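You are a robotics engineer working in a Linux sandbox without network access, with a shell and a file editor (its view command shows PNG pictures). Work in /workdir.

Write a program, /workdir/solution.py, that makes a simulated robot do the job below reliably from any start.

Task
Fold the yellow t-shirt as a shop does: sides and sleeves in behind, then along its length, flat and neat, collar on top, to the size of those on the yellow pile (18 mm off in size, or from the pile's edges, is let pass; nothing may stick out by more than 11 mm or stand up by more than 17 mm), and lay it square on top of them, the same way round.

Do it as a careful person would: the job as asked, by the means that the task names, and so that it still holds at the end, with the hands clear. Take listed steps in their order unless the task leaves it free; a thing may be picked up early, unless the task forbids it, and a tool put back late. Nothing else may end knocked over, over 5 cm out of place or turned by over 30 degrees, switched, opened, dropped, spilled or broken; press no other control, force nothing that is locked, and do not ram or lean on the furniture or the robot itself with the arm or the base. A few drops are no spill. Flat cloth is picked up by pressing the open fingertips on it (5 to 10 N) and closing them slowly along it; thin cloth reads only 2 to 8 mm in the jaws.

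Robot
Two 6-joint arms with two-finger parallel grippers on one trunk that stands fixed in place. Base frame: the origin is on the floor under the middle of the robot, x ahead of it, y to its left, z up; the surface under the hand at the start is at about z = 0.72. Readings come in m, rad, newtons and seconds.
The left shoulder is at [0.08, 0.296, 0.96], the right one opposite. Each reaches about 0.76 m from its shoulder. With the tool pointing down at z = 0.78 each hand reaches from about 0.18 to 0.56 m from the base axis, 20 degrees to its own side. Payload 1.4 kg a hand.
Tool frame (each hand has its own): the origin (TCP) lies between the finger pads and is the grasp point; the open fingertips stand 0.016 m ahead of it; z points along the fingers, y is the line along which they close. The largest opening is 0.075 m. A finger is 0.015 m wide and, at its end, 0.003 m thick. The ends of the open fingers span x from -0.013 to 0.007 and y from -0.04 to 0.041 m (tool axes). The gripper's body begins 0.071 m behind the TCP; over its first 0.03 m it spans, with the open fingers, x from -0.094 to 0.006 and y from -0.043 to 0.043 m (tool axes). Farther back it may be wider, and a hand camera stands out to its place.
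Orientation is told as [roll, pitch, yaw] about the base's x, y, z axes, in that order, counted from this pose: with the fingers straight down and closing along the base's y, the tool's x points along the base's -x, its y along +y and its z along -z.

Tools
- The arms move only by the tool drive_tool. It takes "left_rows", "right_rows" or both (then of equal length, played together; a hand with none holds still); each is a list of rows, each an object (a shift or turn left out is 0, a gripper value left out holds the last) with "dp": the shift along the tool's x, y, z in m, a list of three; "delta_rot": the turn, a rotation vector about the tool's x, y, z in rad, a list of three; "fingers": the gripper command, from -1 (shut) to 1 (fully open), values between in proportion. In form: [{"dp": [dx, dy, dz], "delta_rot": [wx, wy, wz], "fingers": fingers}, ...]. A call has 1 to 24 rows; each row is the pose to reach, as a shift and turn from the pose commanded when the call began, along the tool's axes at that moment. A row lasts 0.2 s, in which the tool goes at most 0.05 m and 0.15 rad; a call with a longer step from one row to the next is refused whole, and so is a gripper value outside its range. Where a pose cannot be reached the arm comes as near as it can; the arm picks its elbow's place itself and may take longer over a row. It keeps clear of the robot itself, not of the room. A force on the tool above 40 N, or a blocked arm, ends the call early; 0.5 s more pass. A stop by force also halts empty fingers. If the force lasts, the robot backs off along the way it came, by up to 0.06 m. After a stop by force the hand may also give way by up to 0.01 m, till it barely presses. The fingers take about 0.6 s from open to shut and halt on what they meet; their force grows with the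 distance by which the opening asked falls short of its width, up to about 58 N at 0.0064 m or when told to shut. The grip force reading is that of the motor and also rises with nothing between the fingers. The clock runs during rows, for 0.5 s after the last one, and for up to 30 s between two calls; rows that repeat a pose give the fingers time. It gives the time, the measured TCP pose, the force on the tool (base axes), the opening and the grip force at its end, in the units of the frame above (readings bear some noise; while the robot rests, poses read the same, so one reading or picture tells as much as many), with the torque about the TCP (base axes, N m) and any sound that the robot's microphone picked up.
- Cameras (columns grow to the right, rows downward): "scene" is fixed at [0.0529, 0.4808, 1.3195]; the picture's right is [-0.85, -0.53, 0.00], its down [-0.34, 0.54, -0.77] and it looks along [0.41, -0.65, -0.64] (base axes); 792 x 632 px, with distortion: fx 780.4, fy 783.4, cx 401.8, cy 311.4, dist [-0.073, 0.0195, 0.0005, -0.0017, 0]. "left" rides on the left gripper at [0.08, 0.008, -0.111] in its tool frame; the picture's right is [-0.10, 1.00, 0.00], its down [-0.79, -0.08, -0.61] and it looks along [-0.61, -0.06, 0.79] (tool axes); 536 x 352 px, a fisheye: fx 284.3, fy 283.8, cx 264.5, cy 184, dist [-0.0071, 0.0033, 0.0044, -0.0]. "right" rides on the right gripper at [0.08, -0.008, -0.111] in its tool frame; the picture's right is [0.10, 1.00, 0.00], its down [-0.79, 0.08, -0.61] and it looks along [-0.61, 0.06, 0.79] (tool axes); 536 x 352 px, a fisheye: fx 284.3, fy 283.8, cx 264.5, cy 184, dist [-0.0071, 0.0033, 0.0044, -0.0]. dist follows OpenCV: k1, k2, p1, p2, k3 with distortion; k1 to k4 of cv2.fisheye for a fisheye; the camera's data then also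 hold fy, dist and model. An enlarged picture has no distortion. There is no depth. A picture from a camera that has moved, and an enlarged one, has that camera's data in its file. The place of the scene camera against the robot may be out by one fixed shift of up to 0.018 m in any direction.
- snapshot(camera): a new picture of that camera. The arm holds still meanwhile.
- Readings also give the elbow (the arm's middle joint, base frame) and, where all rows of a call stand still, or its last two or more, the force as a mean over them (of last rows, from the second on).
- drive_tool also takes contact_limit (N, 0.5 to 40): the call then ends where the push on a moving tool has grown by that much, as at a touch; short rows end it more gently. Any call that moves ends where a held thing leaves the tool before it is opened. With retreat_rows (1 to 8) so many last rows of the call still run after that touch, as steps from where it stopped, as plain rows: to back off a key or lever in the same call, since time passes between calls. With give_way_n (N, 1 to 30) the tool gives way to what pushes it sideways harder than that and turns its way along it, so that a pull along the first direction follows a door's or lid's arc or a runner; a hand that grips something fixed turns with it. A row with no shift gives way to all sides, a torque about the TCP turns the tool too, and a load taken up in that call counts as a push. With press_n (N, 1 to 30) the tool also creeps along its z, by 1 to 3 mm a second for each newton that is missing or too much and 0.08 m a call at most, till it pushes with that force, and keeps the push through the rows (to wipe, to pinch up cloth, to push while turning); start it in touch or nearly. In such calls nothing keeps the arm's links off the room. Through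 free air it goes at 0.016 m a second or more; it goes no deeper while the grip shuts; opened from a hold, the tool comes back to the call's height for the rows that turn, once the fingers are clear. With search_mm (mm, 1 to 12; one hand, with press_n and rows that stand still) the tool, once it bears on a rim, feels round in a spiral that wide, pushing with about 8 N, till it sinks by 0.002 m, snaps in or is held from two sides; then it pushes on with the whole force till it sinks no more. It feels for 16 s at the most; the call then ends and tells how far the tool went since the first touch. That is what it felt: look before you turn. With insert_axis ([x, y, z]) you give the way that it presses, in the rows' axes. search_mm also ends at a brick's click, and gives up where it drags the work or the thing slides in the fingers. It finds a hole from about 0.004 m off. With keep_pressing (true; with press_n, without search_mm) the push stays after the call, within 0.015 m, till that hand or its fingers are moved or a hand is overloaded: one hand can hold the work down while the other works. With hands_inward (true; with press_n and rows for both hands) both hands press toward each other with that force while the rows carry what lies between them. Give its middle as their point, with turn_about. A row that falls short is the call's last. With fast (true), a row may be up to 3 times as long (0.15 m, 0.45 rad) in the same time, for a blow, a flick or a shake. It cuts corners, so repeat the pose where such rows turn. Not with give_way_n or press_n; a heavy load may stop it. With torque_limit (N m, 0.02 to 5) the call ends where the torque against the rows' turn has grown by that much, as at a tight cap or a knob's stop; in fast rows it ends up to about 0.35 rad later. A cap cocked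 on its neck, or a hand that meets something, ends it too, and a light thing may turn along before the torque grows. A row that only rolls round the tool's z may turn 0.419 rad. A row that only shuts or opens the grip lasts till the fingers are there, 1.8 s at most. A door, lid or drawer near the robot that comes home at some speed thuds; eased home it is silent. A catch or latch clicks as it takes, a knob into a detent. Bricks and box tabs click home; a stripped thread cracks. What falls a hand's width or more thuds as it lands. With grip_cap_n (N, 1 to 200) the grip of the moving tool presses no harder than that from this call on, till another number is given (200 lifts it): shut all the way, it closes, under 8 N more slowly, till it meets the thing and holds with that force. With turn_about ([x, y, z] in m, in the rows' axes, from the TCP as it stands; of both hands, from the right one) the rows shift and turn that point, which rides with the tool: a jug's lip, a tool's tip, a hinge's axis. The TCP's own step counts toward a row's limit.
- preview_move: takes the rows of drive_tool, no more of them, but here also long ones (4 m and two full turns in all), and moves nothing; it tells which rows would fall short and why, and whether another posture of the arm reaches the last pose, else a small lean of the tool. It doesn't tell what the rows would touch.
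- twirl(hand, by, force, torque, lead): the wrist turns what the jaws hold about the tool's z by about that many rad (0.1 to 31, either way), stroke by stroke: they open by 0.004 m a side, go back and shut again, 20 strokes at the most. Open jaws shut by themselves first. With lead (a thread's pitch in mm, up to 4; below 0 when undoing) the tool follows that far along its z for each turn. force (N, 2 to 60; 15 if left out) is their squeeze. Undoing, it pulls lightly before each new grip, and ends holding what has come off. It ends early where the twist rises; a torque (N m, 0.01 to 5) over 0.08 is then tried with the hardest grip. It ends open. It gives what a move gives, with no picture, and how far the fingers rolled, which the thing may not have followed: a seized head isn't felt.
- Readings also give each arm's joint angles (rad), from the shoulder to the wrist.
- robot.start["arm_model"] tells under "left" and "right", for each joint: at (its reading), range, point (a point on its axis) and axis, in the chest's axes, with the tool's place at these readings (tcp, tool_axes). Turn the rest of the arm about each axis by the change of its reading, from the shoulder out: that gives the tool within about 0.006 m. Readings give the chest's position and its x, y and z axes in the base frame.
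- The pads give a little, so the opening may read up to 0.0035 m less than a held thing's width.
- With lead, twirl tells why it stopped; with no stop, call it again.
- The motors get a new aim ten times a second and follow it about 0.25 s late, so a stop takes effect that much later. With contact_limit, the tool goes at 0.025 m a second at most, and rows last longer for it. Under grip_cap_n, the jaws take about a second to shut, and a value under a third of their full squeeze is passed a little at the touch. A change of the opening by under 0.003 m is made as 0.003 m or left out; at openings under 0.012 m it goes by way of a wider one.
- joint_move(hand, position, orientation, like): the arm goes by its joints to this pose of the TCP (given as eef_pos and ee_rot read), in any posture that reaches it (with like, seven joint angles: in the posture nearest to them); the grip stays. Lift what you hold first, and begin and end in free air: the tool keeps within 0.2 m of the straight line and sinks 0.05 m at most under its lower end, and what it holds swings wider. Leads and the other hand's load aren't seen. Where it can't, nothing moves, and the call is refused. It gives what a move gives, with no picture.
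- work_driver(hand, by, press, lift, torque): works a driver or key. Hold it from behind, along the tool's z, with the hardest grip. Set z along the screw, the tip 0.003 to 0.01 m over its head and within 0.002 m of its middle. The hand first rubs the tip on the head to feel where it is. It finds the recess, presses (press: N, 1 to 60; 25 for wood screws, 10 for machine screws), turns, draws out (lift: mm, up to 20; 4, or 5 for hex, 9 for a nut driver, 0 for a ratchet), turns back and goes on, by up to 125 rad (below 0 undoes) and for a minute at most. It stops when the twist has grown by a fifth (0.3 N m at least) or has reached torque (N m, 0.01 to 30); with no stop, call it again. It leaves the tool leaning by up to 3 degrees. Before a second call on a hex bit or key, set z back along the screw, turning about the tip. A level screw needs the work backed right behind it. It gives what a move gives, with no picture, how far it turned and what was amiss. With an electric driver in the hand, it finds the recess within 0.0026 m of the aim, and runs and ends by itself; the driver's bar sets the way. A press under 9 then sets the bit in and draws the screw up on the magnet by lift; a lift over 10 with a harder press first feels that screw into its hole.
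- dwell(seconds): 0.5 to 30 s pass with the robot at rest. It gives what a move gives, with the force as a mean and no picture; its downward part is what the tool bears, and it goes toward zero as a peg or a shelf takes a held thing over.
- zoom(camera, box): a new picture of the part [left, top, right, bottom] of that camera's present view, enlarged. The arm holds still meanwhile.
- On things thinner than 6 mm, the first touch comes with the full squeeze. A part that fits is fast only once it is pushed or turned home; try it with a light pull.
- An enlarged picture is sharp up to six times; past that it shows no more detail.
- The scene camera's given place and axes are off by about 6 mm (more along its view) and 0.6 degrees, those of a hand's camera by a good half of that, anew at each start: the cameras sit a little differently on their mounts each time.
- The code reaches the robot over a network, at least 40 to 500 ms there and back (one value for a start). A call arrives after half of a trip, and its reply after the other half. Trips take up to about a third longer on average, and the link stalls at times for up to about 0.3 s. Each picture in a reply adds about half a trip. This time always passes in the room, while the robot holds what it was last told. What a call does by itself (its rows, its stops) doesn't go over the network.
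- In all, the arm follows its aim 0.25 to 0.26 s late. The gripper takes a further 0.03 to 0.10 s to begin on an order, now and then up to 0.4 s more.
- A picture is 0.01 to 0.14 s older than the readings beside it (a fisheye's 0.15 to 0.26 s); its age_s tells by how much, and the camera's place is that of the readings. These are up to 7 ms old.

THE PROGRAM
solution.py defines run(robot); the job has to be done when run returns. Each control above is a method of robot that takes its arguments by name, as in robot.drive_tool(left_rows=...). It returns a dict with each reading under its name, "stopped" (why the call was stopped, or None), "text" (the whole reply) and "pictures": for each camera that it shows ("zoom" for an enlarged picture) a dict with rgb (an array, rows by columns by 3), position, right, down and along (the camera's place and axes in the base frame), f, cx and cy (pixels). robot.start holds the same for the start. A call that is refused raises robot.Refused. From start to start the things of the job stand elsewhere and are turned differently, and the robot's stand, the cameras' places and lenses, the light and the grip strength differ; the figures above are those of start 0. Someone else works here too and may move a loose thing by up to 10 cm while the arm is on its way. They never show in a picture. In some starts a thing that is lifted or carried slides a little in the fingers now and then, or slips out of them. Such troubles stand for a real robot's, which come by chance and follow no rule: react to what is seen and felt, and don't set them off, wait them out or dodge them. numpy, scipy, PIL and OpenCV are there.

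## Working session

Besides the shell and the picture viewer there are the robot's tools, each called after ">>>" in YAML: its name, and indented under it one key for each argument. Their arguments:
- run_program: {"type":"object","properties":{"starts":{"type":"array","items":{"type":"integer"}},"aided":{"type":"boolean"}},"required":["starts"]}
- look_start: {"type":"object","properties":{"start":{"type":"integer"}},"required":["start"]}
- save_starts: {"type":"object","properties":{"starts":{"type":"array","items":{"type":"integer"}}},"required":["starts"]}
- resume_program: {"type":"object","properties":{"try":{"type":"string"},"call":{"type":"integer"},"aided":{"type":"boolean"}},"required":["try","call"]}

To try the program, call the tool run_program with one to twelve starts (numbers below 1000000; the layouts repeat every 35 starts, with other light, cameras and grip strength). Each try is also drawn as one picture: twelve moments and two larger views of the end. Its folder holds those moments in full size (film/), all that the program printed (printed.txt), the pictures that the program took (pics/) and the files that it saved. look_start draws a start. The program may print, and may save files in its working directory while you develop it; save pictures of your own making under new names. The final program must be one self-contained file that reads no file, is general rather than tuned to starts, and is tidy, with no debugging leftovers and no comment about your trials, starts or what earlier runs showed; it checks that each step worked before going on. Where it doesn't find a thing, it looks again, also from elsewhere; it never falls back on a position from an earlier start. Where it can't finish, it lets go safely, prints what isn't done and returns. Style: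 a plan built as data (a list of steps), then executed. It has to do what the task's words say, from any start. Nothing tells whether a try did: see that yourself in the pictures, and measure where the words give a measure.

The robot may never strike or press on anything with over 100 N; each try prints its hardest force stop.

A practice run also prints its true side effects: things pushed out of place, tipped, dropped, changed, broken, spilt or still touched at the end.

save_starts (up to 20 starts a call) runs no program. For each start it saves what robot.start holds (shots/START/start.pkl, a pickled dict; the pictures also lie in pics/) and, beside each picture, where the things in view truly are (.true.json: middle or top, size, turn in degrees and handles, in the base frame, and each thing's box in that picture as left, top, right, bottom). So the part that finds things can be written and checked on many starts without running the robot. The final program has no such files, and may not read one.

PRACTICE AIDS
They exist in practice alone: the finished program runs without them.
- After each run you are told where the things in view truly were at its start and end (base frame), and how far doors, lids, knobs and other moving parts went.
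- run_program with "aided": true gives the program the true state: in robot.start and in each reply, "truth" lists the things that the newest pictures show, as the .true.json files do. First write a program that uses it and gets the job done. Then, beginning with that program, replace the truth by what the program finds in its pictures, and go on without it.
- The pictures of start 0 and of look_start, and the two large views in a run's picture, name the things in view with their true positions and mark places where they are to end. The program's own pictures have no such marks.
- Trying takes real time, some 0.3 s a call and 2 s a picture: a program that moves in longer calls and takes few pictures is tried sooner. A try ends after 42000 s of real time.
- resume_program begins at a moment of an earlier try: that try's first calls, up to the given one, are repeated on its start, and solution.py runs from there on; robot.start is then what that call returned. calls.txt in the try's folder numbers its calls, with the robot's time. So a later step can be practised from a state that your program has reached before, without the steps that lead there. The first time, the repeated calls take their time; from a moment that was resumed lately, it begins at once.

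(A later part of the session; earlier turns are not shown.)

```bash
cd /workdir && cat old/src019/e_job.py
```

```text
# ---------------------------------------------------------------- the job

ELSEWHERE = np.array([[0, 0, 0, 0, 0, 0], [0.03, 0.04, 0.05, 15, 0, 0], [-0.02, -0.04, 0.07, -15, -8, 0]])
SURVEY = [{"left": [0.28, 0.20, 0.975, -10, 0, 0], "right": [0.28, -0.30, 0.975, -10, 0, 0]},
          {"left": [0.28, 0.20, 0.975, -35, 0, 0], "right": [0.28, -0.15, 0.975, 25, 0, 0]}]
PARKED = [0.32, 0.30, 0.96, -20, 0, 0]
SLANT = 53                            # the heading at which both hands reach the shirt's left side
SIDE_PINCHES = [(0.208, 0.095), (HEM + 0.025, 0.095)]
SIDE_SPAN = 0.428
SIDE_END = -0.018
STRIP_PLACE = np.array([0.43, 0.115])
FOLD_AT = -0.006
FOLD_SPAN, FOLD_TILTS, FOLD_OPENING, FOLD_FORCE = 0.16, (25, 20), 0.05, 15
LAY = [(0.145, 0.29, 45), (0.14, 0.235, 42), (0.01, 0.125, 33), (-0.06, 0.055, 26)]
STAGES = (0.5, 0)
AGREE = 0.6


class Job:
    """The hands, and the shirt and the pile as last seen."""

    def __init__(self, robot):
        self.hands = Hands(robot)
        self.shirt = self.pile = self.home = None
        self.attempt = 0

    def sight(self, pictures, guess, doubt, least_edges=20):
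        """The thing as the pictures show it, or None. The hands are then steered by what they saw."""
        thing = fit(pictures, guess, doubt, 2.5 * PLAY)
        if thing.edge_count < least_edges or thing.agreement < AGREE:
            return None
        for picture in pictures:
            picture.arm.error = picture.error
        return thing

    def find(self, expected, view, name):
        """Look for a thing round the place where it is expected, from elsewhere if need be."""
        x, y = expected.place
        for shift in ELSEWHERE:
            for hand in view:
                self.hands.arms[hand].error = self.hands.arms[hand].usual_error
            self.hands.move({hand: view[hand] + shift for hand in view}, WIDE)
            pictures = self.hands.look(view)
            guess = search(pictures, expected.shape, (x - 0.13, x + 0.13, y - 0.13, y + 0.13), expected.heading + np.arange(-42, 43, 6))
            thing = self.sight(pictures, guess, 0.05, 35)
            if thing:
                return thing
        raise Trouble(f"the {name} is not to be seen as it should lie")

    def find_shirt(self):
        y = self.shirt.place[1]
        view = {"left": [0.30, y + 0.17, 0.965, -15, 0, 0], "right": [0.28, min(y - 0.17, -0.1), 0.965, 22, 0, 0]}
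        self.shirt = self.find(self.shirt, view, "shirt")

    def find_pile(self):
        view = {"right": [*self.pile.at(-0.05, 0), self.pile.shape.top + 0.19, self.pile.heading, 0, 0]}
        self.pile = self.find(self.pile, view, "pile")

    def look_again(self, thing, part):
        """A thing's place by the part of it that is in view; as it was, if that cannot be made out."""
        seen = self.sight(self.hands.look(), Thing(part, thing.place, thing.heading, thing.warp), 0.03)
        return Thing(thing.shape, seen.place, seen.heading, seen.warp) if seen else thing

    def take(self, poses_for, heights, opening, force):
        """Come down on the shirt by stages, see it anew from each, and pinch it."""
        for height in heights:
            self.hands.move(poses_for(height))
            self.shirt = self.look_again(self.shirt, self.shirt.shape)
        self.hands.pinch(poses_for(0), opening + 0.01 * self.attempt, force, (0.67, 0.33, 0) if self.attempt else STAGES)

    def turn(self, place, heading, points, yaw, opening, delay):
        """Slide the shirt to a new place and heading under both hands; a delay over 1 holds the shift back."""
        shirt, count = self.shirt, int(np.clip(abs(heading - self.shirt.heading) / 4.4, 10, 22))
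        paths = {hand: [] for hand in HANDS}
        for k in np.r_[0, eased(count)]:
            stage = Thing(shirt.shape, shirt.place + (place - shirt.place) * k ** delay, shirt.heading + (heading - shirt.heading) * k, shirt.warp)
            for hand, point in zip(HANDS, np.array(points) * (1 + 0.01 * k)):
                paths[hand].append([*stage.at(*point), shirt.shape.top, stage.heading + yaw, 0, 0])
        self.hands.slide({hand: np.array(path) for hand, path in paths.items()}, 5, opening)
        self.shirt = Thing(shirt.shape, place, heading)

    def pile_left(self):
        return max(self.pile.at(u, WIDTH / 2 + 0.008)[1] for u in (-LENGTH / 2, LENGTH / 2))

    def let_go(self):
        """Lay down what the hands hold, open them and raise them."""
        hands = self.hands
        if any(HOLDING < arm.opening < 0.022 for arm in hands.arms.values()):
            tips = [arm.tip() for arm in hands.arms.values()]
            floor = PILE_TOP if any(np.linalg.norm(tip[:2] - self.pile.place) < 0.16 for tip in tips) else TABLE
            goals = hands.shifted(HANDS, [0, 0, min(floor + 0.03 - min(tip[2] for tip in tips), 0)])
            hands.move({hand: goal * [1, 1, 1, 1, 1, 0.4] for hand, goal in goals.items()})
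        hands.release([0, 0], 0.04)


def survey(job):
    """Find the shirt and the pile, and learn the arms' errors from the shirt's known outline."""
    pictures = []
    for view in SURVEY:
        job.hands.move({hand: view[hand] + ELSEWHERE[job.attempt] for hand in HANDS}, WIDE)
        pictures += job.hands.look()
    guess = search(pictures, FLAT, (0.28, 0.64, -0.2, 0.28), np.arange(-40, 41, 5))
    shirt = fit(pictures, guess, 0.05, ERROR_SPREAD, (0.06, 0.045, 0.03, 0.018, 0.01, 0.008))
    if shirt.edge_count < 120 or shirt.agreement < 0.85:
        raise Trouble("no yellow t-shirt is seen lying flat")
    for arm in job.hands.arms.values():
        arm.usual_error = arm.error = np.mean([picture.error for picture in pictures if picture.arm is arm], 0)
    job.shirt = Thing(SHIRT, shirt.place, shirt.heading)
    area = (0.22, 0.58, -0.64, min(shirt.place[1] - 0.27, -0.18))
    job.pile = search([picture for picture in pictures if picture.arm.hand == "right"], PILE, area, np.arange(-40, 41, 5))


def pile_is_seen(job):
    job.find_pile()


def turn_shirt(job):
    job.find_shirt()
    shirt = job.shirt
    room = np.clip(job.pile_left() + 0.315 - shirt.place[1], 0, 0.03) * (job.attempt == 0)
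    sleeve = np.clip(0.61 - shirt.at(0, 0.17)[0], 0.07, 0.1)
    job.turn(np.array([0.495, shirt.place[1] + room]), SLANT, [(sleeve, 0.17), (-0.14, -0.115)], -40, 0.05, 0.8)


def side_is_in_reach(job):
    job.find_shirt()
    far, near = (job.shirt.at(*pinch)[0] for pinch in SIDE_PINCHES)
    if abs(job.shirt.heading - SLANT) > 12 or near < 0.245 or far > 0.58:
        raise Trouble("the shirt's left side is out of reach")


def fold_sides(job):
    """Hang the shirt from its left fold, lay its right side down, and lay the body back over it."""
    hands = job.hands
    tilt = hands.arms["left"].tilt_needed(job.shirt.at(*SIDE_PINCHES[0]), job.shirt.heading)

    def over(height):
        return np.r_[between(*(job.shirt.at(*pinch) for pinch in SIDE_PINCHES), SHIRT.top + height), 0, tilt, 0]

    def at(out, height, swing):
        return [*(origin + out * unit(-3)), TABLE + height, -3, SIDE_SPAN, swing, 8, 0]

    job.take(lambda height: abreast(over(height), False), (0.08, 0.03), 0.03, 5)
    begin, origin = over(0), np.array([0.34, max(job.pile_left() + 0.275, min(0, job.shirt.place[1] + 0.04))])
    lifted = [*(begin[:2] + [0.012, -0.008]), TABLE + 0.08, begin[3] + 2, SIDE_SPAN, 7, tilt, 0]
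    swung = [*((begin[:2] + origin) / 2 + [0.02, 0]), TABLE + 0.27, (begin[3] - 3) / 2, SIDE_SPAN, 26, tilt / 2 + 8, 4]
    hanging, spread = at(0, 0.41, 42), at(0.19, 0.2, 28)
    for waypoints, count in [
            ([begin, lifted], 4),
            ([lifted, swung, hanging], 13),
            ([hanging, at(0.02, 0.37, 40), spread], 10),
            ([spread, at(SIDE_END + 0.118, 0.118, 25), at(SIDE_END + 0.022, 0.035, 25), at(SIDE_END, 0.014, 25)], 12)]:
        hands.carry(abreast(curve(waypoints, count), False))
    hands.release([-0.02, 0])
    job.shirt = Thing(STRIP, origin + (SIDE_END + HALF) * unit(-3), 87)


def sides_are_in(job):
    job.find_shirt()


def turn_strip(job):
    job.turn(STRIP_PLACE, -3, [(0.115, 0.06), (-0.105, -0.06)], -45, WIDE, 2)


def strip_is_ahead(job):
    job.find_shirt()
    if abs(job.shirt.heading) > 16 or np.linalg.norm(job.shirt.place - STRIP_PLACE) > 0.04:
        raise Trouble("the strip does not lie straight ahead")


def near_pile(home):
    """The pile where both hands reach it, turned so that a straight push on its side takes it home."""
    y = -0.18
    place = np.array([np.clip(home.place[0] + (home.place[1] - y) * np.tan(np.radians(home.heading)), 0.39, 0.43), y])
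    return Thing(PILE, place, np.clip(bearing(home.place - place) + 90, -20, 20))


def fetch_pile(job):
    """Press on the middle of the pile and draw it."""
    job.find_pile()
    job.home = job.home or job.pile
    pile, goal = job.pile, near_pile(job.home)
    begin, way = np.r_[pile.place, PILE_TOP, pile.heading, 0, 0], np.r_[goal.place - pile.place, 0, goal.heading - pile.heading, 0, 0]
    steps = np.r_[0, eased(int(np.clip(np.linalg.norm(way[:2]) / 0.015, 8, 24)))]
    job.hands.slide({"right": begin + steps[:, None] * way}, 10, WIDE)
    job.pile = goal


def pile_is_near(job):
    job.find_pile()
    if np.linalg.norm(job.pile.place - near_pile(job.home).place) > 0.022:
        raise Trouble("the pile is not within reach of both hands")


def fold_onto_pile(job):
    """Hang the strip from its middle, and lay both halves on the pile, the hem's half below."""
    hands = job.hands

    def across(height, span=FOLD_SPAN, swing=0):
        hem, middle, shoulder = ((job.shirt.at(u, HALF) + job.shirt.at(u, -HALF)) / 2 for u in (HEM, 0, SHOULDER))
        heading = bearing(shoulder - hem)
        middle += unit(heading) * ((job.shirt.at(BADGE, 0) - middle) @ unit(heading) - BADGE + FOLD_AT)
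        return [*middle, STRIP.top + height, heading, span, swing, *FOLD_TILTS]

    def on_pile(along, height, swing):
        return [*job.pile.at(along, 0), PILE_TOP + height, job.pile.heading, FOLD_SPAN, swing, FOLD_TILTS[0] + 5 * (height > 0.2), FOLD_TILTS[1]]

    def carry(waypoints, count):
        hands.carry(abreast(curve(waypoints, count), True))

    job.take(lambda height: abreast(across(height, FOLD_SPAN + max(height - 0.04, 0)), True), (0.14, 0.04), FOLD_OPENING, FOLD_FORCE)
    end = -LENGTH / 2 + (FOLD_OPENING + 0.01 * job.attempt) / 2 - 0.003
    lifted = across(0.07, swing=4)
    hanging = np.add(across(0.32, swing=32), [0.03, -0.06, 0, (job.pile.heading - job.shirt.heading) / 2, 0, 0, 0, 0])
    carry([across(0), lifted], 4)
    carry([lifted, across(0.16, swing=12), hanging, on_pile(*LAY[0])], 17)
    job.pile = job.look_again(job.pile, PILE)
    carry([on_pile(*stage) for stage in LAY[:-1]], 10)
    job.pile = job.look_again(job.pile, PILE_NEAR_HALF)
    carry([on_pile(*stage) for stage in LAY[-2:] + [(end + 0.012, 0.024, 24), (end, 0.016, 24)]], 10)
    hands.release(-0.012 * unit(job.pile.heading), 0.04)
    hands.move({"left": PARKED, "right": [*job.pile.at(-0.05, -0.06), 0.98, job.pile.heading + 20, 0, 0]}, WIDE)
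    job.pile = Thing(ON_PILE, job.pile.place, job.pile.heading)


def shirt_is_on_pile(job):
    job.find_pile()


def push_pile(job, travel, heading):
    """Push on the lowest shirt's left side with both fingertips, and steer it to a heading on the way."""
    hands, pile = job.hands, job.pile
    steps = np.r_[0, eased(int(np.clip(travel / 0.013 + 3, 6, 20)))]
    headings = pile.heading + steps * np.clip(heading - pile.heading, -180 * travel, 180 * travel)
    ways = unit(headings - 90).T
    places = pile.place + np.cumsum(ways * np.diff(steps, prepend=0)[:, None], 0) * travel

    def at(i, back=0, z=TABLE + 0.011):
        return [*(places[i] - ways[i] * (WIDTH / 2 + back)), z, headings[i] + 90, -15, 0]

    hands.move({"right": at(0, 0.045, 0.88)}, WIDE)
    hands.move({"right": at(0, 0.045)})
    hands.follow({"right": [at(0, 0.03), at(0, 0.015)] + [at(i) for i in range(len(steps))]})
    hands.follow({"right": curve([at(-1), at(-1, 0.03, TABLE + 0.02), at(-1, 0.04, 0.88)], 7)})
    job.pile = Thing(pile.shape, places[-1], headings[-1])


def return_pile(job):
    """Push the pile home by stages, and turn it toward its first heading in the last one."""
    if job.home is None:
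        return
    job.hands.move({"left": PARKED})
    for _ in range(4):
        way = job.home.place - job.pile.place
        left, straight = way @ unit(job.pile.heading - 90), bearing(way) + 90
        if left < 0.015:
            break
        if left > 0.16:
            push_pile(job, min(left - 0.1, 0.14), 1.5 * straight - 0.5 * job.pile.heading)
        else:
            push_pile(job, left, np.average([2 * straight - job.pile.heading, job.home.heading], weights=[left ** 2, 0.19 ** 2]))
        job.find_pile()


def pile_is_home(job):
    if job.home and (np.linalg.norm(job.home.place - job.pile.place) > 0.04 or abs(job.home.heading - job.pile.heading) > 25):
        raise Trouble("the pile is not back in its place")


Step = namedtuple("Step", "name action check tries tidying", defaults=(3, False))

PLAN = [
    Step("find the shirt and the pile", survey, pile_is_seen),
    Step("turn the shirt within reach of both hands", turn_shirt, side_is_in_reach),
    Step("fold the sides and sleeves in behind", fold_sides, sides_are_in),
    Step("turn the shirt back", turn_strip, strip_is_ahead),
    Step("draw the pile within reach", fetch_pile, pile_is_near),
    Step("fold the shirt along its length onto the pile", fold_onto_pile, shirt_is_on_pile),
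    Step("push the pile back to its place", return_pile, pile_is_home, 1, True),
]


def carry_out(job, step):
    """Do a step till its check passes. Gives what is wrong in the end, or None."""
    before = job.shirt and job.shirt.shape, job.pile and job.pile.shape
    for job.attempt in range(step.tries):
        try:
            if job.attempt and step.action in (fold_sides, turn_strip, fold_onto_pile):
                job.find_shirt()
            step.action(job)
            step.check(job)
            return None
        except Trouble as trouble:
            wrong = trouble
            try:
                job.let_go()
            except Trouble:
                break
            if before[0] and before != (job.shirt.shape, job.pile.shape):
                break
    return wrong


def run(robot):
    job, failed = Job(robot), False
    for step in PLAN:
        if failed and not step.tidying:
            print(f"Not done: {step.name}.")
            continue
        wrong = carry_out(job, step)
        if wrong:
            print(f"Not done: {step.name} ({wrong}).")
            failed = True
```

```bash
cd /workdir && cat src/a_geom.py src/b_vision.py
```

```text
"""Fold the yellow t-shirt as a shop does and lay it on the yellow pile.

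The shirt is turned on the table till both hands reach its left side, pinched there, lifted and laid
down in a zigzag, which folds both sides in behind. The strip is turned back, pinched across its
middle and laid on the pile, which is drawn within reach for that and pushed back afterwards.
"""
from collections import namedtuple

import cv2
import numpy as np
from scipy.interpolate import PchipInterpolator, RBFInterpolator
from scipy.spatial.transform import Rotation

HANDS = ("left", "right")
TABLE = 0.72                          # height of the table top
TOOL_DOWN = np.diag([-1.0, 1.0, -1.0])
FINGERTIP = 0.016                     # how far the fingertips stand ahead of the TCP
WIDE = 0.075                          # the largest opening


class Trouble(Exception):
    """A step did not work."""


# ---------------------------------------------------------------- geometry
# A pose is (x, y, z, yaw, tilt, lean) of the fingertips, in m and degrees. The fingers close across
# the yaw; tilt swings them forward along it, lean to its right. The camera rides behind them.

def unit(degrees):
    return np.array([np.cos(np.radians(degrees)), np.sin(np.radians(degrees))])


def bearing(vector):
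    return np.degrees(np.arctan2(vector[1], vector[0]))


def skew(v):
    return np.array([[0, -v[2], v[1]], [v[2], 0, -v[0]], [-v[1], v[0], 0]])


def turned(rotvec):
    return cv2.Rodrigues(np.asarray(rotvec, float))[0]


def rotvec(matrix):
    return cv2.Rodrigues(matrix)[0].ravel()


def squared_up(axes):
    u, _, vt = np.linalg.svd(np.array(axes, float).T)
    return u @ vt


def tool_axes(yaw, tilt, lean):
    yaw, tilt, lean = np.radians([yaw, tilt, lean])
    return turned([0, 0, yaw]) @ turned([-lean, 0, 0]) @ turned([0, -tilt, 0]) @ TOOL_DOWN


def eased(count):
    """Fractions of a way, one for each row, slow at both ends."""
    t = np.arange(1, count + 1) / count
    return t - 0.8 * np.sin(2 * np.pi * t) / (2 * np.pi)


def curve(waypoints, count):
    """Rows along a smooth curve through waypoints that begin with x, y, z."""
    waypoints = np.array(waypoints, float)
    way = np.r_[0, np.cumsum(np.linalg.norm(np.diff(waypoints[:, :3], axis=0), axis=1) + 1e-4)]
    return PchipInterpolator(way / way[-1], waypoints)(eased(count))


# ---------------------------------------------------------------- arms
# An arm's error is what its readings leave out: six joint offsets (rad) and a shift (m).

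ERROR_SPREAD = np.r_[np.radians([0.8, 0.5, 0.6, 2.0, 1.8, 2.2]), 0.003, 0.003, 0.005]
PLAY = np.r_[np.radians([0.1, 0.1, 0.15, 0.7, 0.5, 0.4]), 0.0015, 0.0015, 0.002]
JOINTS = [0, 1, 3, 4, 5, 6]           # the seventh listed joint is fixed


class Arm:
    """One arm's kinematics, its latest readings and its estimated error."""

    def __init__(self, hand, start):
        model, chest = start["arm_model"][hand], np.array(start["chest position"])
        axes = np.array(model["axis"])[JOINTS]
        self.hand = hand
        self.zero = np.array(model["at"])[JOINTS]
        self.points = np.array(model["point"])[JOINTS] + chest
        self.axes = axes / np.linalg.norm(axes, axis=1, keepdims=True)
        self.zero_axes = squared_up(model["tool_axes"])
        self.zero_tip = np.array(model["tcp"]) + chest + self.zero_axes[:, 2] * FINGERTIP
        self.limits = np.array(model["range"])[JOINTS] + [0.07, -0.07]
        self.limits[2, 0] = 0.72      # a nearly straight elbow misreads forces
        self.usual_error = np.zeros(9)
        self.error = np.zeros(9)
        self.height_error = 0.0
        self.read(start)
        self.pose = np.r_[self.tip(), np.degrees(start[hand + "_ee_rot"][2]), 0, 0]

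    def read(self, reply):
        self.tcp = np.array(reply[self.hand + "_eef_pos"])
        self.rotation = Rotation.from_euler("xyz", reply[self.hand + "_ee_rot"]).as_matrix() @ TOOL_DOWN
        self.joints = np.array(reply[self.hand + "_joint angles"])[JOINTS]
        self.opening = reply[self.hand + "_opening"]

    def forward(self, joints):
        """Fingertip, tool axes, and how a turn of each joint shifts and turns the fingertip."""
        rotation, shift, points, axes = np.eye(3), np.zeros(3), np.zeros((6, 3)), np.zeros((6, 3))
        for i in range(6):
            points[i], axes[i] = rotation @ self.points[i] + shift, rotation @ self.axes[i]
            rotation = rotation @ turned(self.axes[i] * (joints[i] - self.zero[i]))
            shift = points[i] - rotation @ self.points[i]
        tip = rotation @ self.zero_tip + shift
        return tip, rotation @ self.zero_axes, np.vstack([np.cross(axes, tip - points).T, axes.T])

    def error_effect(self, joints, point=None):
        """The matrix that takes an error to the shift and turn of the fingertip, or of a point on the hand."""
        tip, _, effect = self.forward(joints)
        if point is not None:
            effect[:3] -= skew(point - tip) @ effect[3:]
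        return np.hstack([effect, np.eye(6, 3)])

    def slip(self, joints):
        """The shift and turn from the fingertips as read to the true ones. Heights go by touch, not by sight."""
        slip = self.error_effect(joints) @ self.error
        slip[2] = self.height_error
        return slip

    def tip(self):
        return self.tcp + self.rotation[:, 2] * FINGERTIP + self.slip(self.joints)[:3]

    def inverse(self, tip, rotation, joints):
        """Joints that put the fingertips there, with the nearest orientation that the arm can take."""
        weight = np.r_[1, 1, 1, 0.02, 0.02, 0.02]
        for _ in range(30):
            now, axes, effect = self.forward(joints)
            miss, effect, free = weight * np.r_[tip - now, rotvec(rotation @ axes.T)], weight[:, None] * effect, np.ones(6, bool)
            for _ in range(3):
                step = np.linalg.solve((effect * free).T @ (effect * free) + 2e-5 * np.eye(6), (effect * free).T @ miss)
                stuck = free & np.where(step < 0, joints <= self.limits[:, 0], joints >= self.limits[:, 1])
                if not stuck.any():
                    break
                free &= ~stuck
            size = np.abs(step).max()
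            joints = np.clip(joints + step * min(1, 0.3 / max(size, 1e-9)), *self.limits.T)
            if size < 2e-3:
                break
        return joints

    def tilt_needed(self, place, yaw):
        """The least tilt with which the fingertips reach a place on the table, both at one height."""
        for tilt in range(0, 42, 3):
            axes = tool_axes(yaw, tilt, 0)
            reached = self.forward(self.inverse(np.r_[place, TABLE + 0.04], axes, self.zero))[1]
            if np.linalg.norm(rotvec(axes @ reached.T)) < 0.015:
                break
        return tilt

    def aims(self, poses):
        """The TCP places and tool axes to command so that the fingertips truly take these poses."""
        aims, joints = [], self.joints
        for pose in poses:
            slip = self.slip(joints)
            tip = pose[:3] - slip[:3]
            joints = self.inverse(tip, turned(-slip[3:]) @ tool_axes(*pose[3:]), joints)
            axes = self.forward(joints)[1]
            aims.append((tip - axes[:, 2] * FINGERTIP, axes))
        return aims


# ---------------------------------------------------------------- seeing

BADGE_RADIUS = 0.030
SLACK = 0.007                         # how far cloth usually lies from its ideal outline


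class Picture:
    """A hand camera's picture with the table's colour as white, and the arm's posture at the time."""

    def __init__(self, data, arm):
        image = cv2.GaussianBlur(data["rgb"].astype(np.float32), (0, 0), 0.8) + 3
        few = image[::4, ::4].reshape(-1, 3)
        palest = few.min(1)
        self.image = image / np.median(few[palest >= np.percentile(palest, 90)], 0)
        self.focal, self.middle = np.array([data["f"], data["fy"]]), np.array([data["cx"], data["cy"]])
        self.lens = np.r_[np.array(data["dist"])[3::-1], 1]
        self.axes, self.place = squared_up([data["right"], data["down"], data["along"]]), np.array(data["position"])
        self.arm, self.effect = arm, arm.error_effect(arm.joints, self.place)
        self.error = arm.usual_error

    def camera(self):
        slip = self.effect @ self.error
        return self.place + slip[:3], turned(slip[3:]) @ self.axes

    def pixels(self, points):
        place, axes = self.camera()
        seen = (points - place) @ axes
        aside = np.hypot(seen[..., 0], seen[..., 1]) + 1e-9
        angle = np.arctan2(aside, seen[..., 2])
        return self.middle + self.focal * seen[..., :2] * (angle * np.polyval(self.lens, angle ** 2) / aside)[..., None]

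    def rays(self, pixels):
        """Directions in the camera's axes."""
        flat = (pixels - self.middle) / self.focal
        angle = radius = np.linalg.norm(flat, axis=1) + 1e-9
        for _ in range(3):
            angle = radius / np.polyval(self.lens, angle ** 2)
        return np.c_[flat * (np.sin(angle) / radius)[:, None], np.cos(angle)]

    def colours(self, pixels):
        """At a grid of pixels: yellowness, whether it is yellow cloth, whether it is white."""
        colour = cv2.remap(self.image, pixels.astype(np.float32), None, cv2.INTER_LINEAR)
        red, green, blue = np.moveaxis(colour, -1, 0)
        tint = green - blue
        cloth = (tint > 0.42 * green) & (green > 0.2) & (red < 1.45 * green)
        return tint, cloth, (np.abs(tint) < 0.22 * green) & (green > 0.36)

    def edges(self, points, normals, reach):
        """Where cloth gives way to white along each normal: found or not, the pixel, and metres per pixel."""
        count, steps = 41, np.linspace(-reach, reach, 41)
        pixels = self.pixels(points[:, None] + normals[:, None] * steps[:, None])
        tint, cloth, white = self.colours(pixels)
        pitch = np.linalg.norm(pixels[:, -1] - pixels[:, 0], axis=1) / (count - 1) + 1e-3
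        wide = np.clip(np.round(3 / pitch), 1, 9).astype(int)
        narrow, line = np.maximum(wide // 3, 1), np.arange(len(points))

        def at(values, offset):
            return values[line[:, None], np.clip(np.arange(count) + offset[:, None], 0, count - 1)]

        fall = (at(tint, -narrow) - at(tint, narrow)) * (1 - 0.3 * np.abs(steps) / reach)
        fall *= at(cloth, -wide) & (at(tint, wide) < 0.3 * at(tint, -wide)) & at(white, 2 * wide)
        best = fall.argmax(1)
        found = (fall[line, best] > 0.02) & (best > 0) & (best < count - 1)
        return found, pixels[line, best], (steps[1] - steps[0]) / pitch


class Shape:
    """A thing's outline, with its white badge if that shows, as edge points in its own axes.

    u runs toward the collar and v to the left of that. corners: rows of u, v, z, clockwise. top: the height
    of the upper face. rough: how far the edges' height may be out. Cloth warps as its anchors shift.
    """

    def __init__(self, corners, top, rough, badge=None, anchors=(), keep=None, tall=False):
        self.corners, self.top, self.rough, self.badge, self.tall = np.array(corners, float), top, rough, badge, tall
        self.anchors = np.array(anchors, float).reshape(-1, 2)
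        self.blend = RBFInterpolator(self.anchors, np.eye(len(anchors))) if anchors else lambda points: np.zeros((len(points), 0))
        edge = []
        for a, b in zip(self.corners, np.roll(self.corners, -1, 0)):
            length = np.linalg.norm(b[:2] - a[:2])
            if length > 0.015:
                normal = np.array([a[1] - b[1], b[0] - a[0], 0]) / length
                edge += [(a + (b - a) * k / length, normal, False) for k in np.linspace(0.006, length - 0.006, int(length / 0.012))]
        if badge:
            edge += [(np.r_[badge + BADGE_RADIUS * unit(angle), top], np.r_[-unit(angle), 0], True) for angle in range(0, 360, 18)]
        edge = [e for e in edge if keep is None or keep(e[0])]
        self.points, self.normals, self.on_badge = (np.array(column) for column in zip(*edge))
        self.shares = self.blend(self.points[:, :2])
        self.give = (self.shares[:, :, None] * self.normals[:, None, :2]).reshape(len(edge), self.anchors.size)

    def stencil(self, heading, cell):
        """A top view for matching: positive on cloth, negative on the badge and just outside."""
        half = int((np.linalg.norm(self.corners[:, :2], axis=1).max() + 0.03) / cell)
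        axes = np.array([unit(heading), unit(heading + 90)]) / cell
        inside = np.zeros((2 * half + 1, 2 * half + 1), np.float32)
        cv2.fillPoly(inside, [np.int32(np.round(self.corners[:, :2] @ axes + half))], 1)
        stencil = 2 * inside - cv2.dilate(inside, np.ones((9, 9)))
        if self.badge:
            cv2.circle(stencil, tuple(int(k) for k in np.round(self.badge @ axes + half)), int(BADGE_RADIUS / cell), -2, -1)
        return stencil


class Thing:
    """Where a shape lies: its origin, its heading in degrees, and the shifts of its anchors."""

    def __init__(self, shape, place, heading, warp=None):
        self.shape, self.place, self.heading = shape, np.array(place, float), float(heading)
        self.warp = 0 * shape.anchors if warp is None else warp
        self.edge_count, self.agreement = 0, 0.0

    def at(self, u, v):
        u, v = (u, v) + self.shape.blend([[u, v]])[0] @ self.warp
        return self.place + u * unit(self.heading) + v * unit(self.heading + 90)

    def outline(self):
        axes = turned([0, 0, np.radians(self.heading)]).T
        points = self.shape.points + self.shape.shares @ self.warp @ np.eye(2, 3)
        return points @ axes + np.r_[self.place, 0], self.shape.normals @ axes


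def search(pictures, shape, area, headings):
    """The best match of a shape, its origin within an area (x from, x to, y from, y to), in a top view."""
    cell = 0.006
    stencils = [shape.stencil(heading, cell) for heading in headings]
    margin = len(stencils[0]) // 2 * cell
    x, y = np.meshgrid(np.arange(area[0] - margin, area[1] + margin + cell, cell), np.arange(area[2] - margin, area[3] + margin + cell, cell))
    votes = np.zeros(x.shape, np.float32)
    for picture in pictures:
        _, cloth, white = picture.colours(picture.pixels(np.dstack([x, y, np.full(x.shape, shape.top)])))
        votes += cloth.astype(np.float32) - white
    matches = [cv2.minMaxLoc(cv2.matchTemplate(np.clip(votes, -1, 1), stencil, cv2.TM_CCORR)) for stencil in stencils]
    best = int(np.argmax([match[1] for match in matches]))
    return Thing(shape, np.array([area[0], area[2]]) + cell * np.array(matches[best][3]), headings[best])


def fit(pictures, guess, doubt=0.05, arm_doubt=PLAY, reaches=(0.045, 0.03, 0.018, 0.01, 0.008)):
    """Move a thing's outline onto the edges in the pictures, and refine the arms' errors with it.

    The unknowns are the thing's place, heading and warp, an error for each arm and some play for each picture.
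    """
    shape, size = guess.shape, 3 + guess.warp.size
    spread = np.r_[doubt, doubt, doubt * 4, np.full(guess.warp.size, SLACK), np.tile(arm_doubt, 2), np.tile(PLAY, len(pictures))]
    slots = [(size + 9 * HANDS.index(p.arm.hand) + np.arange(9), size + 18 + 9 * i + np.arange(9)) for i, p in enumerate(pictures)]
    unknown = np.zeros(len(spread))

    def apply():
        for picture, (shared, own) in zip(pictures, slots):
            picture.error = picture.arm.usual_error + unknown[shared] + unknown[own]
        return Thing(shape, guess.place + unknown[:2], guess.heading + np.degrees(unknown[2]), guess.warp + unknown[3:size].reshape(-1, 2))

    def slant(picture, points, normals):
        """How far each edge seems to move inward when it rises by one unit."""
        back = picture.camera()[0] - points
        return (back * normals).sum(1) / back[:, 2]

    def in_sight(picture, points, normals):
        """Grazing views tell nothing, and a tall thing's near sides show its lower layers, not its outline."""
        slants = slant(picture, points, normals)
        steep = np.linalg.norm(picture.camera()[0] - points, axis=1) < 3 * (picture.camera()[0][2] - points[:, 2])
        return steep & (np.abs(slants) * shape.rough < 0.006) & (shape.on_badge | ~((slants > 0.02) & shape.tall))

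    thing = apply()
    for reach in reaches:
        points, normals = thing.outline()
        marks = []
        for picture in pictures:
            found, pixels, grain = picture.edges(points, normals, reach)
            found &= in_sight(picture, points, normals)
            noise = np.sqrt(grain ** 2 + (shape.rough * slant(picture, points, normals)) ** 2 + 0.002 ** 2)
            marks.append((found, picture.rays(pixels[found]), noise[found]))
        for _ in range(2):
            normal_matrix, pull, thing_count = np.diag(spread ** -2.0), unknown * spread ** -2.0, 0
            for picture, (shared, own), (found, rays, noise) in zip(pictures, slots, marks):
                place, axes = picture.camera()
                point, normal, way = points[found], normals[found], rays @ axes.T
                way *= ((point[:, 2] - place[2]) / way[:, 2])[:, None]
                miss = ((place + way - point) * normal).sum(1)
                slide = np.c_[normal[:, :2], -(normal * way).sum(1) / way[:, 2]]
                slope = np.zeros((len(miss), len(unknown)))
                slope[:, :2], slope[:, 3:size] = -normal[:, :2], -shape.give[found]
                slope[:, 2] = -np.cross(place + way - np.r_[thing.place, 0], normal)[:, 2]
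                slope[:, shared] = slope[:, own] = np.c_[slide, np.cross(way, slide)] @ picture.effect
                weight = 1 / noise ** 2 / (1 + (miss / np.maximum(1.5 * noise, reach / 4)) ** 2)
                normal_matrix += (slope.T * weight) @ slope
                pull += (slope.T * weight) @ miss
                thing_count += int((np.abs(miss) < 2 * noise).sum())
            unknown -= np.linalg.solve(normal_matrix, pull)
            thing = apply()
            points, normals = thing.outline()
    wrong = 0
    for picture in pictures:
        _, cloth, white = picture.colours(picture.pixels(points[:, None] + normals[:, None] * np.array([[-0.012], [0.012]])))
        wrong += int(((white[:, 0] | cloth[:, 1]) & in_sight(picture, points, normals) & ~shape.on_badge).sum())
    thing.edge_count, thing.agreement = thing_count, thing_count / max(thing_count + wrong, 1)
    return thing
```

```bash
cd /workdir && cat src/c_shapes.py src/d_move.py; echo ------; cat src/x_extra.py src/x_ghost.py src/z_dev.py; echo -----; cat build.py mk12.py
```

```text
# ---------------------------------------------------------------- the shirts

HEM, SHOULDER, NECK = -0.2435, 0.231, 0.2435      # places along the flat shirt, from its middle
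BADGE = 0.1165
WIDTH, LENGTH, PILE_TOP = 0.215, 0.244, TABLE + 0.058
HALF = 0.101                                      # half the width of the strip that the side folds leave
COLLAR = [(NECK, 0.071), (0.257, 0.059), (0.2465, 0.038), (0.242, 0.015)]
OPEN_SIDE = [(HEM, 0.184), (0.0515, 0.185), (0.0385, 0.222), (0.1395, 0.286), (0.2155, 0.150)]


def both_sides(left, *height):
    return [(u, v, *height) for u, v in left] + [(u, -v, *height) for u, v in reversed(left)]


FLAT = Shape(both_sides(OPEN_SIDE + COLLAR, TABLE + 0.0035), TABLE + 0.006, 0.002, (BADGE, 0))
SHIRT = Shape(FLAT.corners, FLAT.top, 0.002, FLAT.badge, both_sides([(HEM, 0.184), (0.05, 0.185), (0.14, 0.286)]) + [(NECK, 0)])
STRIP_SIDE = [(HEM, HALF - 0.005), (0, HALF), (SHOULDER, HALF + 0.005)]
STRIP = Shape(both_sides(STRIP_SIDE + COLLAR, TABLE + 0.010), TABLE + 0.013, 0.004, (BADGE, 0), both_sides(STRIP_SIDE) + [(BADGE, 0)])
PACKET_SIDE = [(-0.127, HALF - 0.003), (0, HALF + 0.002), (SHOULDER - 0.12, HALF + 0.007)]
PACKET = Shape(both_sides(PACKET_SIDE + [(u - 0.12, v) for u, v in COLLAR], TABLE + 0.015), TABLE + 0.024, 0.005, (BADGE - 0.12, 0),
               both_sides(PACKET_SIDE) + [(BADGE - 0.12, 0)])
PILE = Shape([(u, v, TABLE + 0.048) for u, v in [
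    (-0.106, 0.090), (-0.052, 0.098), (0.024, 0.103), (0.090, 0.103), (0.123, 0.072), (0.120, -0.050), (0.113, -0.090),
    (0.090, -0.112), (0.0, -0.112), (-0.050, -0.108), (-0.110, -0.099), (-0.114, -0.040), (-0.110, 0.045)]],
    TABLE + 0.053, 0.003, (-0.014, 0.003), tall=True)
PILE_NEAR_HALF = Shape(PILE.corners, PILE.top, 0.003, PILE.badge, keep=lambda point: point[0] < 0, tall=True)
ON_PILE = Shape(both_sides([(-0.122, 0.102), (0.105, 0.11), (0.122, 0.075)], PILE_TOP + 0.012), PILE_TOP + 0.025, 0.004, (-0.01, 0),
                both_sides([(-0.122, 0.102), (0.105, 0.11)]) + [(-0.01, 0)], tall=True)


# ---------------------------------------------------------------- moving

ROW_SHIFT, ROW_TURN, CALL_ROWS = 0.048, 0.145, 24
HOLDING = 0.0012                      # shut jaws that read wider than this have cloth between them
TWO_PLIES = 0.0022                    # and wider than this, a pinch of both the front and the back


def finger_command(opening):
    return float(np.clip(2 * opening / WIDE - 1, -1, 1))


def abreast(rows, facing):
    """Both hands' poses from rows of x, y, z, heading, span, swing, left tilt, right tilt.

    The hands stand side by side across the heading and close along it; swing brings the fingers of both
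    forward. The right hand is turned to the left, and the left one either faces it or is turned alike.
    """
    x, y, z, heading, span, swing, *tilts = np.atleast_2d(rows).T
    paths = {}
    for hand, side, tilt in zip(HANDS, (1, -1), tilts):
        out, turn = side * span / 2 * unit(heading + 90), -side if facing else 1
        paths[hand] = np.column_stack([x + out[0], y + out[1], z, heading + 90 * turn, tilt, swing * turn])
    return paths


def astride(rows):
    """Both hands' poses from rows of x, y, z, heading, span, pitch, lean, opening.

    The hands close across the heading and lean toward each other; the place and the span are those of
    their outer fingertips. Pitch brings the fingers of both forward.
    """
    x, y, z, heading, span, pitch, lean, opening = np.atleast_2d(rows).T
    paths = {}
    for hand, side in zip(HANDS, (1, -1)):
        turn = Rotation.from_euler("ZYX", np.column_stack([heading, -pitch, -side * lean]), degrees=True)
        out = np.column_stack([*(side * span / 2 * unit(heading + 90)), 0 * z])
        yaw, roll, tilt = turn.as_euler("ZXY", degrees=True).T
        middle = np.column_stack([x, y, z]) + out - turn.apply([0, side / 2, 0]) * opening[:, None]
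        paths[hand] = np.column_stack([middle, yaw, -tilt, -roll])
    return paths


def between(left, right, z):
    """The x, y, z, heading and span with which the hands stand at two places."""
    return [*(left + right) / 2, z, (bearing(left - right) + 90) % 360 - 180, np.linalg.norm(left - right)]


class Hands:
    """Both arms, with their grips and cameras."""

    def __init__(self, robot):
        self.robot = robot
        self.arms = {hand: Arm(hand, robot.start) for hand in HANDS}

    def drive(self, rows, **options):
        try:
            reply = self.robot.drive_tool(**{hand + "_rows": rows[hand] for hand in rows}, **options)
        except self.robot.Refused as refusal:
            raise Trouble(f"a move was refused: {refusal}") from refusal
        for arm in self.arms.values():
            arm.read(reply)
        if reply["stopped"]:
            raise Trouble(f"a move was stopped: {reply['stopped']}")

    def follow(self, paths, opening=None, **options):
        """Take the fingertips through poses, a row for each, with more rows where a step is too long."""
        arms = [self.arms[hand] for hand in paths]
        aims = list(zip(*(arm.aims(np.atleast_2d(paths[arm.hand])) for arm in arms)))
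        stages, grips = [[(arm.tcp, arm.rotation) for arm in arms]], []
        for stage, width in zip(aims, np.broadcast_to(opening, len(aims))):
            steps = [(p0, r0, p1 - p0, rotvec(r0.T @ r1)) for (p0, r0), (p1, r1) in zip(stages[-1], stage)]
            count = 1 + int(max(max(np.linalg.norm(shift) / ROW_SHIFT, np.linalg.norm(turn) / ROW_TURN) for *_, shift, turn in steps))
            stages += [[(p0 + shift * k, r0 @ turned(turn * k)) for p0, r0, shift, turn in steps] for k in np.arange(1, count + 1) / count]
            grips += [{} if width is None else {"fingers": finger_command(width)}] * count
        for arm in arms:
            arm.pose = np.atleast_2d(paths[arm.hand])[-1]
        for first in range(0, len(grips), CALL_ROWS):
            begin, *chunk = stages[first:first + CALL_ROWS + 1]
            self.drive({arm.hand: [{"dp": (r0.T @ (stage[i][0] - p0)).tolist(), "delta_rot": rotvec(r0.T @ stage[i][1]).tolist(), **grip}
                                   for stage, grip in zip(chunk, grips[first:])] for i, (arm, (p0, r0)) in enumerate(zip(arms, begin))}, **options)
        for arm in arms:
            if np.linalg.norm(arm.tip() - arm.pose[:3]) > 0.03:
                raise Trouble(f"the {arm.hand} hand does not get where it should")

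    def move(self, goals, opening=None):
        """Go straight to a pose for each hand, and come to rest gently."""
        begins = {hand: self.now(hand) for hand in goals}
        ways = {hand: np.ravel(goals[hand]) - begins[hand] for hand in goals}
        count = 3 + int(max(max(np.linalg.norm(way[:3]) / 0.028, np.linalg.norm(way[3:]) / 5) for way in ways.values()))
        self.follow({hand: begins[hand] + eased(count)[:, None] * ways[hand] for hand in goals}, opening)

    def now(self, hand):
        return np.r_[self.arms[hand].tip(), self.arms[hand].pose[3:]]

    def shifted(self, hands, shift):
        return {hand: self.now(hand) + np.r_[shift, 0, 0, 0] for hand in hands}

    def press(self, poses, force, opening, rows=4):
        """Set the open fingertips down at these poses and press."""
        self.move(poses, opening)
        self.drive({hand: [{"dp": [0, 0, 0]}] * rows for hand in poses}, press_n=force)

    def slide(self, paths, force, opening):
        """Come down at the start of each path, press, take what lies there along the paths, and rise."""
        self.move({hand: path[0] + [0, 0, 0.07, 0, 0, 0] for hand, path in paths.items()}, opening)
        self.press({hand: path[0] for hand, path in paths.items()}, force, opening)
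        self.follow({hand: path[1:] - path[0] + self.now(hand) for hand, path in paths.items()}, press_n=force)
        self.move(self.shifted(paths, [0, 0, 0.07]))

    def pinch(self, poses, opening, force, stages=(0.5, 0)):
        """Pick up flat cloth: press the open fingertips on it and close them slowly."""
        self.press(poses, force, opening)
        self.drive({hand: [{"fingers": finger_command(opening * k)} for k in stages] for hand in poses}, press_n=force)
        self.check_hold(TWO_PLIES)

    def check_hold(self, least=HOLDING):
        for hand, arm in self.arms.items():
            if arm.opening < least:
                raise Trouble(f"the {hand} hand does not hold the cloth")

    def carry(self, paths):
        self.follow(paths)
        self.check_hold()

    def release(self, away, opening=0.03):
        """Open a little, then leave upward and to the side."""
        leave = np.outer([0, 0.02, 0.04, 0.4, 1], np.r_[away, 0.065, 0, 0, 0])
        self.follow({hand: self.now(hand) + leave for hand in HANDS}, opening)

    def look(self, hands=HANDS):
        return [Picture(self.robot.snapshot(camera=hand)["pictures"][hand], self.arms[hand]) for hand in hands]
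------
def EXTRA():
    d0 = Spy.drive_tool
    def drive_tool(s, **a):
        r = d0(s, **a); tag = _LOG[-1]['tag']
        if any(k in tag for k in SCENE_AFTER): s.snapshot('scene'); _LOG[-1]['after'] = tag
        if any(k in tag for k in HAND_AFTER):
            for h in HANDS: s.snapshot(h); _LOG[-1]['after'] = tag
        return r
    Spy.drive_tool = drive_tool
    i = next(i for i, s in enumerate(PLAN) if s.action is lay_on_pile); c0 = PLAN[i].check
    def side_view(job):
        try: c0(job)
        finally:
            job.hands.robot.snapshot('right'); _LOG[-1]['after'] = 'top'
            job.hands.move({'left': [*job.pile.at(0, .215), .80, job.pile.heading - 90, 45, 0]}, WIDE)
            job.hands.robot.snapshot('left'); _LOG[-1]['after'] = 'side'
            job.hands.move({'left': PARKED})
    PLAN[i] = PLAN[i]._replace(check=side_view)
SCENE_AFTER = ('lay_on_pile/carry', 'push_pile/follow', 'fold_over/carry')
HAND_AFTER = ('lay_on_pile/carry', 'take_by_sides/follow', 'put_down')
def EXTRA():
    global fit, search
    real = [True]; f0, s0, l0 = fit, search, Hands.look
    def fit(p, g, *a, **k):
        if real[0]: return f0(p, g, *a, **k)
        g.edge_count, g.agreement = 300, 1.; return g
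    def search(p, shape, area, hs): return s0(p, shape, area, hs) if real[0] else Thing(shape, [(area[0]+area[1])/2, (area[2]+area[3])/2], np.mean(hs))
    Hands.look = lambda s, hands=HANDS: l0(s, hands) if real[0] else []
    def seen(job): pile_is_seen(job); real[0] = False
    PLAN[0] = PLAN[0]._replace(check=seen)
    Hands.check_hold = lambda s, *a: None
    Hands.press = lambda s, poses, force, opening, *a: s.move(poses, opening)
    Hands.pinch = lambda s, poses, opening, *a: s.move(poses, 0.004)
    globals()['mark'] = lambda *a: None
    w0 = Hands.follow
    def follow(s, paths, opening=None, **o):
        paths = {h: np.atleast_2d(p).copy() for h, p in paths.items()}; rows = {}
        if min(p[:, 2].min() for p in paths.values()) < .83:
            for h, p in paths.items():
                arm = s.arms[h]; rows[h + '_rows'] = [{'dp': (arm.rotation.T @ (q - arm.tcp)).tolist(), 'delta_rot': rotvec(arm.rotation.T @ R).tolist()} for q, R in arm.aims(p[-24:])]
            try: t = s.robot.r.preview_move(**rows)['text'].replace('\n', ' ')
            except s.robot.Refused as e: t = 'REF ' + str(e)
            note('PREV', _where(), t)
        for p in paths.values(): p[:, 2] = np.maximum(p[:, 2], np.where(p[:, 1] < -.24, .81, .757))
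        try: w0(s, paths, opening)
        except Trouble: pass
    Hands.follow = follow


# ================================================================ development only
import builtins, inspect, pickle, time, traceback
_LOG, _TXT, _T0 = [], open('log.txt', 'w'), time.time()
def note(*a): builtins.print(*a, file=_TXT, flush=True)
def _where():
    f, names = inspect.currentframe(), []
    while f:
        if f.f_code.co_name in ('carry_out', 'run', '_run'): break
        names.append(f.f_code.co_name); f = f.f_back
    return '/'.join(n for n in reversed(names) if n not in ('_where', 'drive_tool', 'snapshot', 'drive', '<listcomp>', '<dictcomp>', '_rec', '_fit', 'dwell', 'check'))
_JOB = []
class Spy:
    def __init__(s, robot): s.r, s.start, s.Refused, s.last = robot, robot.start, robot.Refused, robot.start; _LOG.append({**robot.start, 'tag': 'start'})
    def _rec(s, r, kind, **k): _LOG.append({**s.last, **r, 'tag': kind + _where(), **k}); return r
    def drive_tool(s, **a):
        r = s.last = s._rec(s.r.drive_tool(**a), '', args=a); n = len(a.get('left_rows') or a.get('right_rows'))
        note(len(_LOG) - 1, _LOG[-1]['tag'], n, f"t={r['clock']:.1f} real={time.time()-_T0:.0f}", r['stopped'] or '')
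        for h in HANDS:
            if h + '_rows' in a and _JOB:
                arm = _JOB[0].hands.arms[h]; arm.read(r); _LOG[-1][h + '_tip'] = arm.tip(); _LOG[-1][h + '_aim'] = arm.pose
                note('     ', h[0], np.round(arm.tip(), 4), 'off', np.round((arm.tip() - arm.pose[:3]) * 1e3, 1), 'F', r[h + '_force'], r[h + '_opening'])
        for l in r['text'].split('\n'):
            if 'reach' in l or 'sound' in l or 'left the' in l or 'leant' in l: note('    >>', l)
        return r
    def dwell(s, **a): r = s.last = s._rec(s.r.dwell(**a), 'dwell '); return r
    def snapshot(s, camera): return s._rec(s.r.snapshot(camera=camera), 'snap ')
_fit0 = fit
def fit(pictures, guess, *a, **k):
    t0 = time.process_time(); t = _fit0(pictures, guess, *a, **k); name = next(n for n, v in globals().items() if v is t.shape)
    _LOG[-1].setdefault('fits', []).append(dict(shape=name, place=t.place, heading=t.heading, warp=t.warp, n=t.edge_count, agree=t.agreement, errors=[(p.arm.hand, p.error) for p in pictures]))
    note('  FIT', len(_LOG) - 1, name, np.round(t.place, 4), round(t.heading, 1), np.round(t.warp.ravel() * 1e3).astype(int), t.edge_count, round(t.agreement, 2), f'cpu {time.process_time()-t0:.2f}')
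    return t
def mark(job, name, cams=('scene',)):
    T = []
    for c in cams: T += job.hands.robot.snapshot(camera=c).get('truth') or []; _LOG[-1]['mark'] = name
    sh = next((t for t in T if 'neck' in t), None); pl = sorted({str(t): t for t in T if t['name'].startswith('folded')}.values(), key=lambda t: t['centre'][2])
    if T: note('TRUTH', name, repr((sh, [(t['centre'], t['yaw'] + 90) for t in pl])))
_A0 = Arm.aims
def _aims(s, poses):
    out = _A0(s, poses); e = [np.degrees(np.linalg.norm(rotvec(R @ tool_axes(*p[3:]).T))) for p, (_, R) in zip(poses, out)]
    if max(e) > 9: k = int(np.argmax(e)); note('  ORI', s.hand, _where(), round(e[k]), np.round(poses[k], 2))
    return out
Arm.aims = _aims
_J0 = Job.__init__
def _init(s, robot): _J0(s, robot); _JOB.append(s)
Job.__init__ = _init
_T1 = Trouble.__init__
def _ti(s, *a): _T1(s, *a); note('TROUBLE', *a)
Trouble.__init__ = _ti
def _marked(step):
    def check(job):
        try: step.check(job)
        finally: mark(job, step.action.__name__)
    return step._replace(check=check)
_run = run
def run(robot):
    global PLAN
    key = next((tuple(np.round(t['centre'][:2], 3)) for t in robot.start.get('truth') or [] if 'neck' in t), None)
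    v = VAR.get(key, VAR.get(None, {})); note('VAR', v); globals().update(v)
    if 'EXTRA' in globals(): EXTRA()
    PLAN = [_marked(s) for s in PLAN]
    try: _run(Spy(robot))
    except Exception: builtins.print(traceback.format_exc()[-600:]); note(traceback.format_exc())
    finally: pickle.dump(_LOG, open('log.pkl', 'wb'))
-----
from cam import truth
PARTS=['a_geom','b_vision','c_shapes','d_move','e_job']
def source(): return ''.join(open(f'/workdir/src/{p}.py').read().rstrip('\n')+'\n' for p in PARTS)
def build(V=None,extra='',out='solution.py'):
    s=source()
    if V is not None:
        K={}
        for k,v in V.items():
            if k is None: K[None]=v; continue
            c=[x for x in truth(k%35) if 'neck' in x][0]['centre']; K[round(c[0],3),round(c[1],3)]=v
        assert len(K)==len(V)
        s+=open('/workdir/src/z_dev.py').read()+'VAR='+repr(K)+'\n'+extra
    open('/workdir/'+out,'w').write(s)
if __name__=='__main__': build()
from build import *
import sys
S=[5,3,4,26,7,13,16,30,9,29,34,8]; V={}
N=[(.208,.099),(-.2185,.094)]; Z=[(.208,.101),(-.2185,.101)]
B=[dict(FOLD_AT=-.017,SIDE_PINCHES=N),dict(FOLD_AT=-.029,SIDE_PINCHES=N),dict(FOLD_AT=-.027,FOLD_HEIGHT=.145,SIDE_PINCHES=Z),dict(FOLD_AT=-.027,FOLD_HEIGHT=.16,SIDE_PINCHES=Z)]
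for i,s in enumerate(S): V[s]=dict(B[i//3],SLING=[.75,.55,.35][i%3],BITE=[.04,.05][(i+i//3)%2 if i//3%2 else i%2])
if sys.argv[1:]==['dry']:
    import d3; d3.check(V)
else: build(V,open('src/x_ghost.py' if sys.argv[1:] else 'src/x_extra.py').read()); print(list(V),[v['BITE'] for v in V.values()])
```

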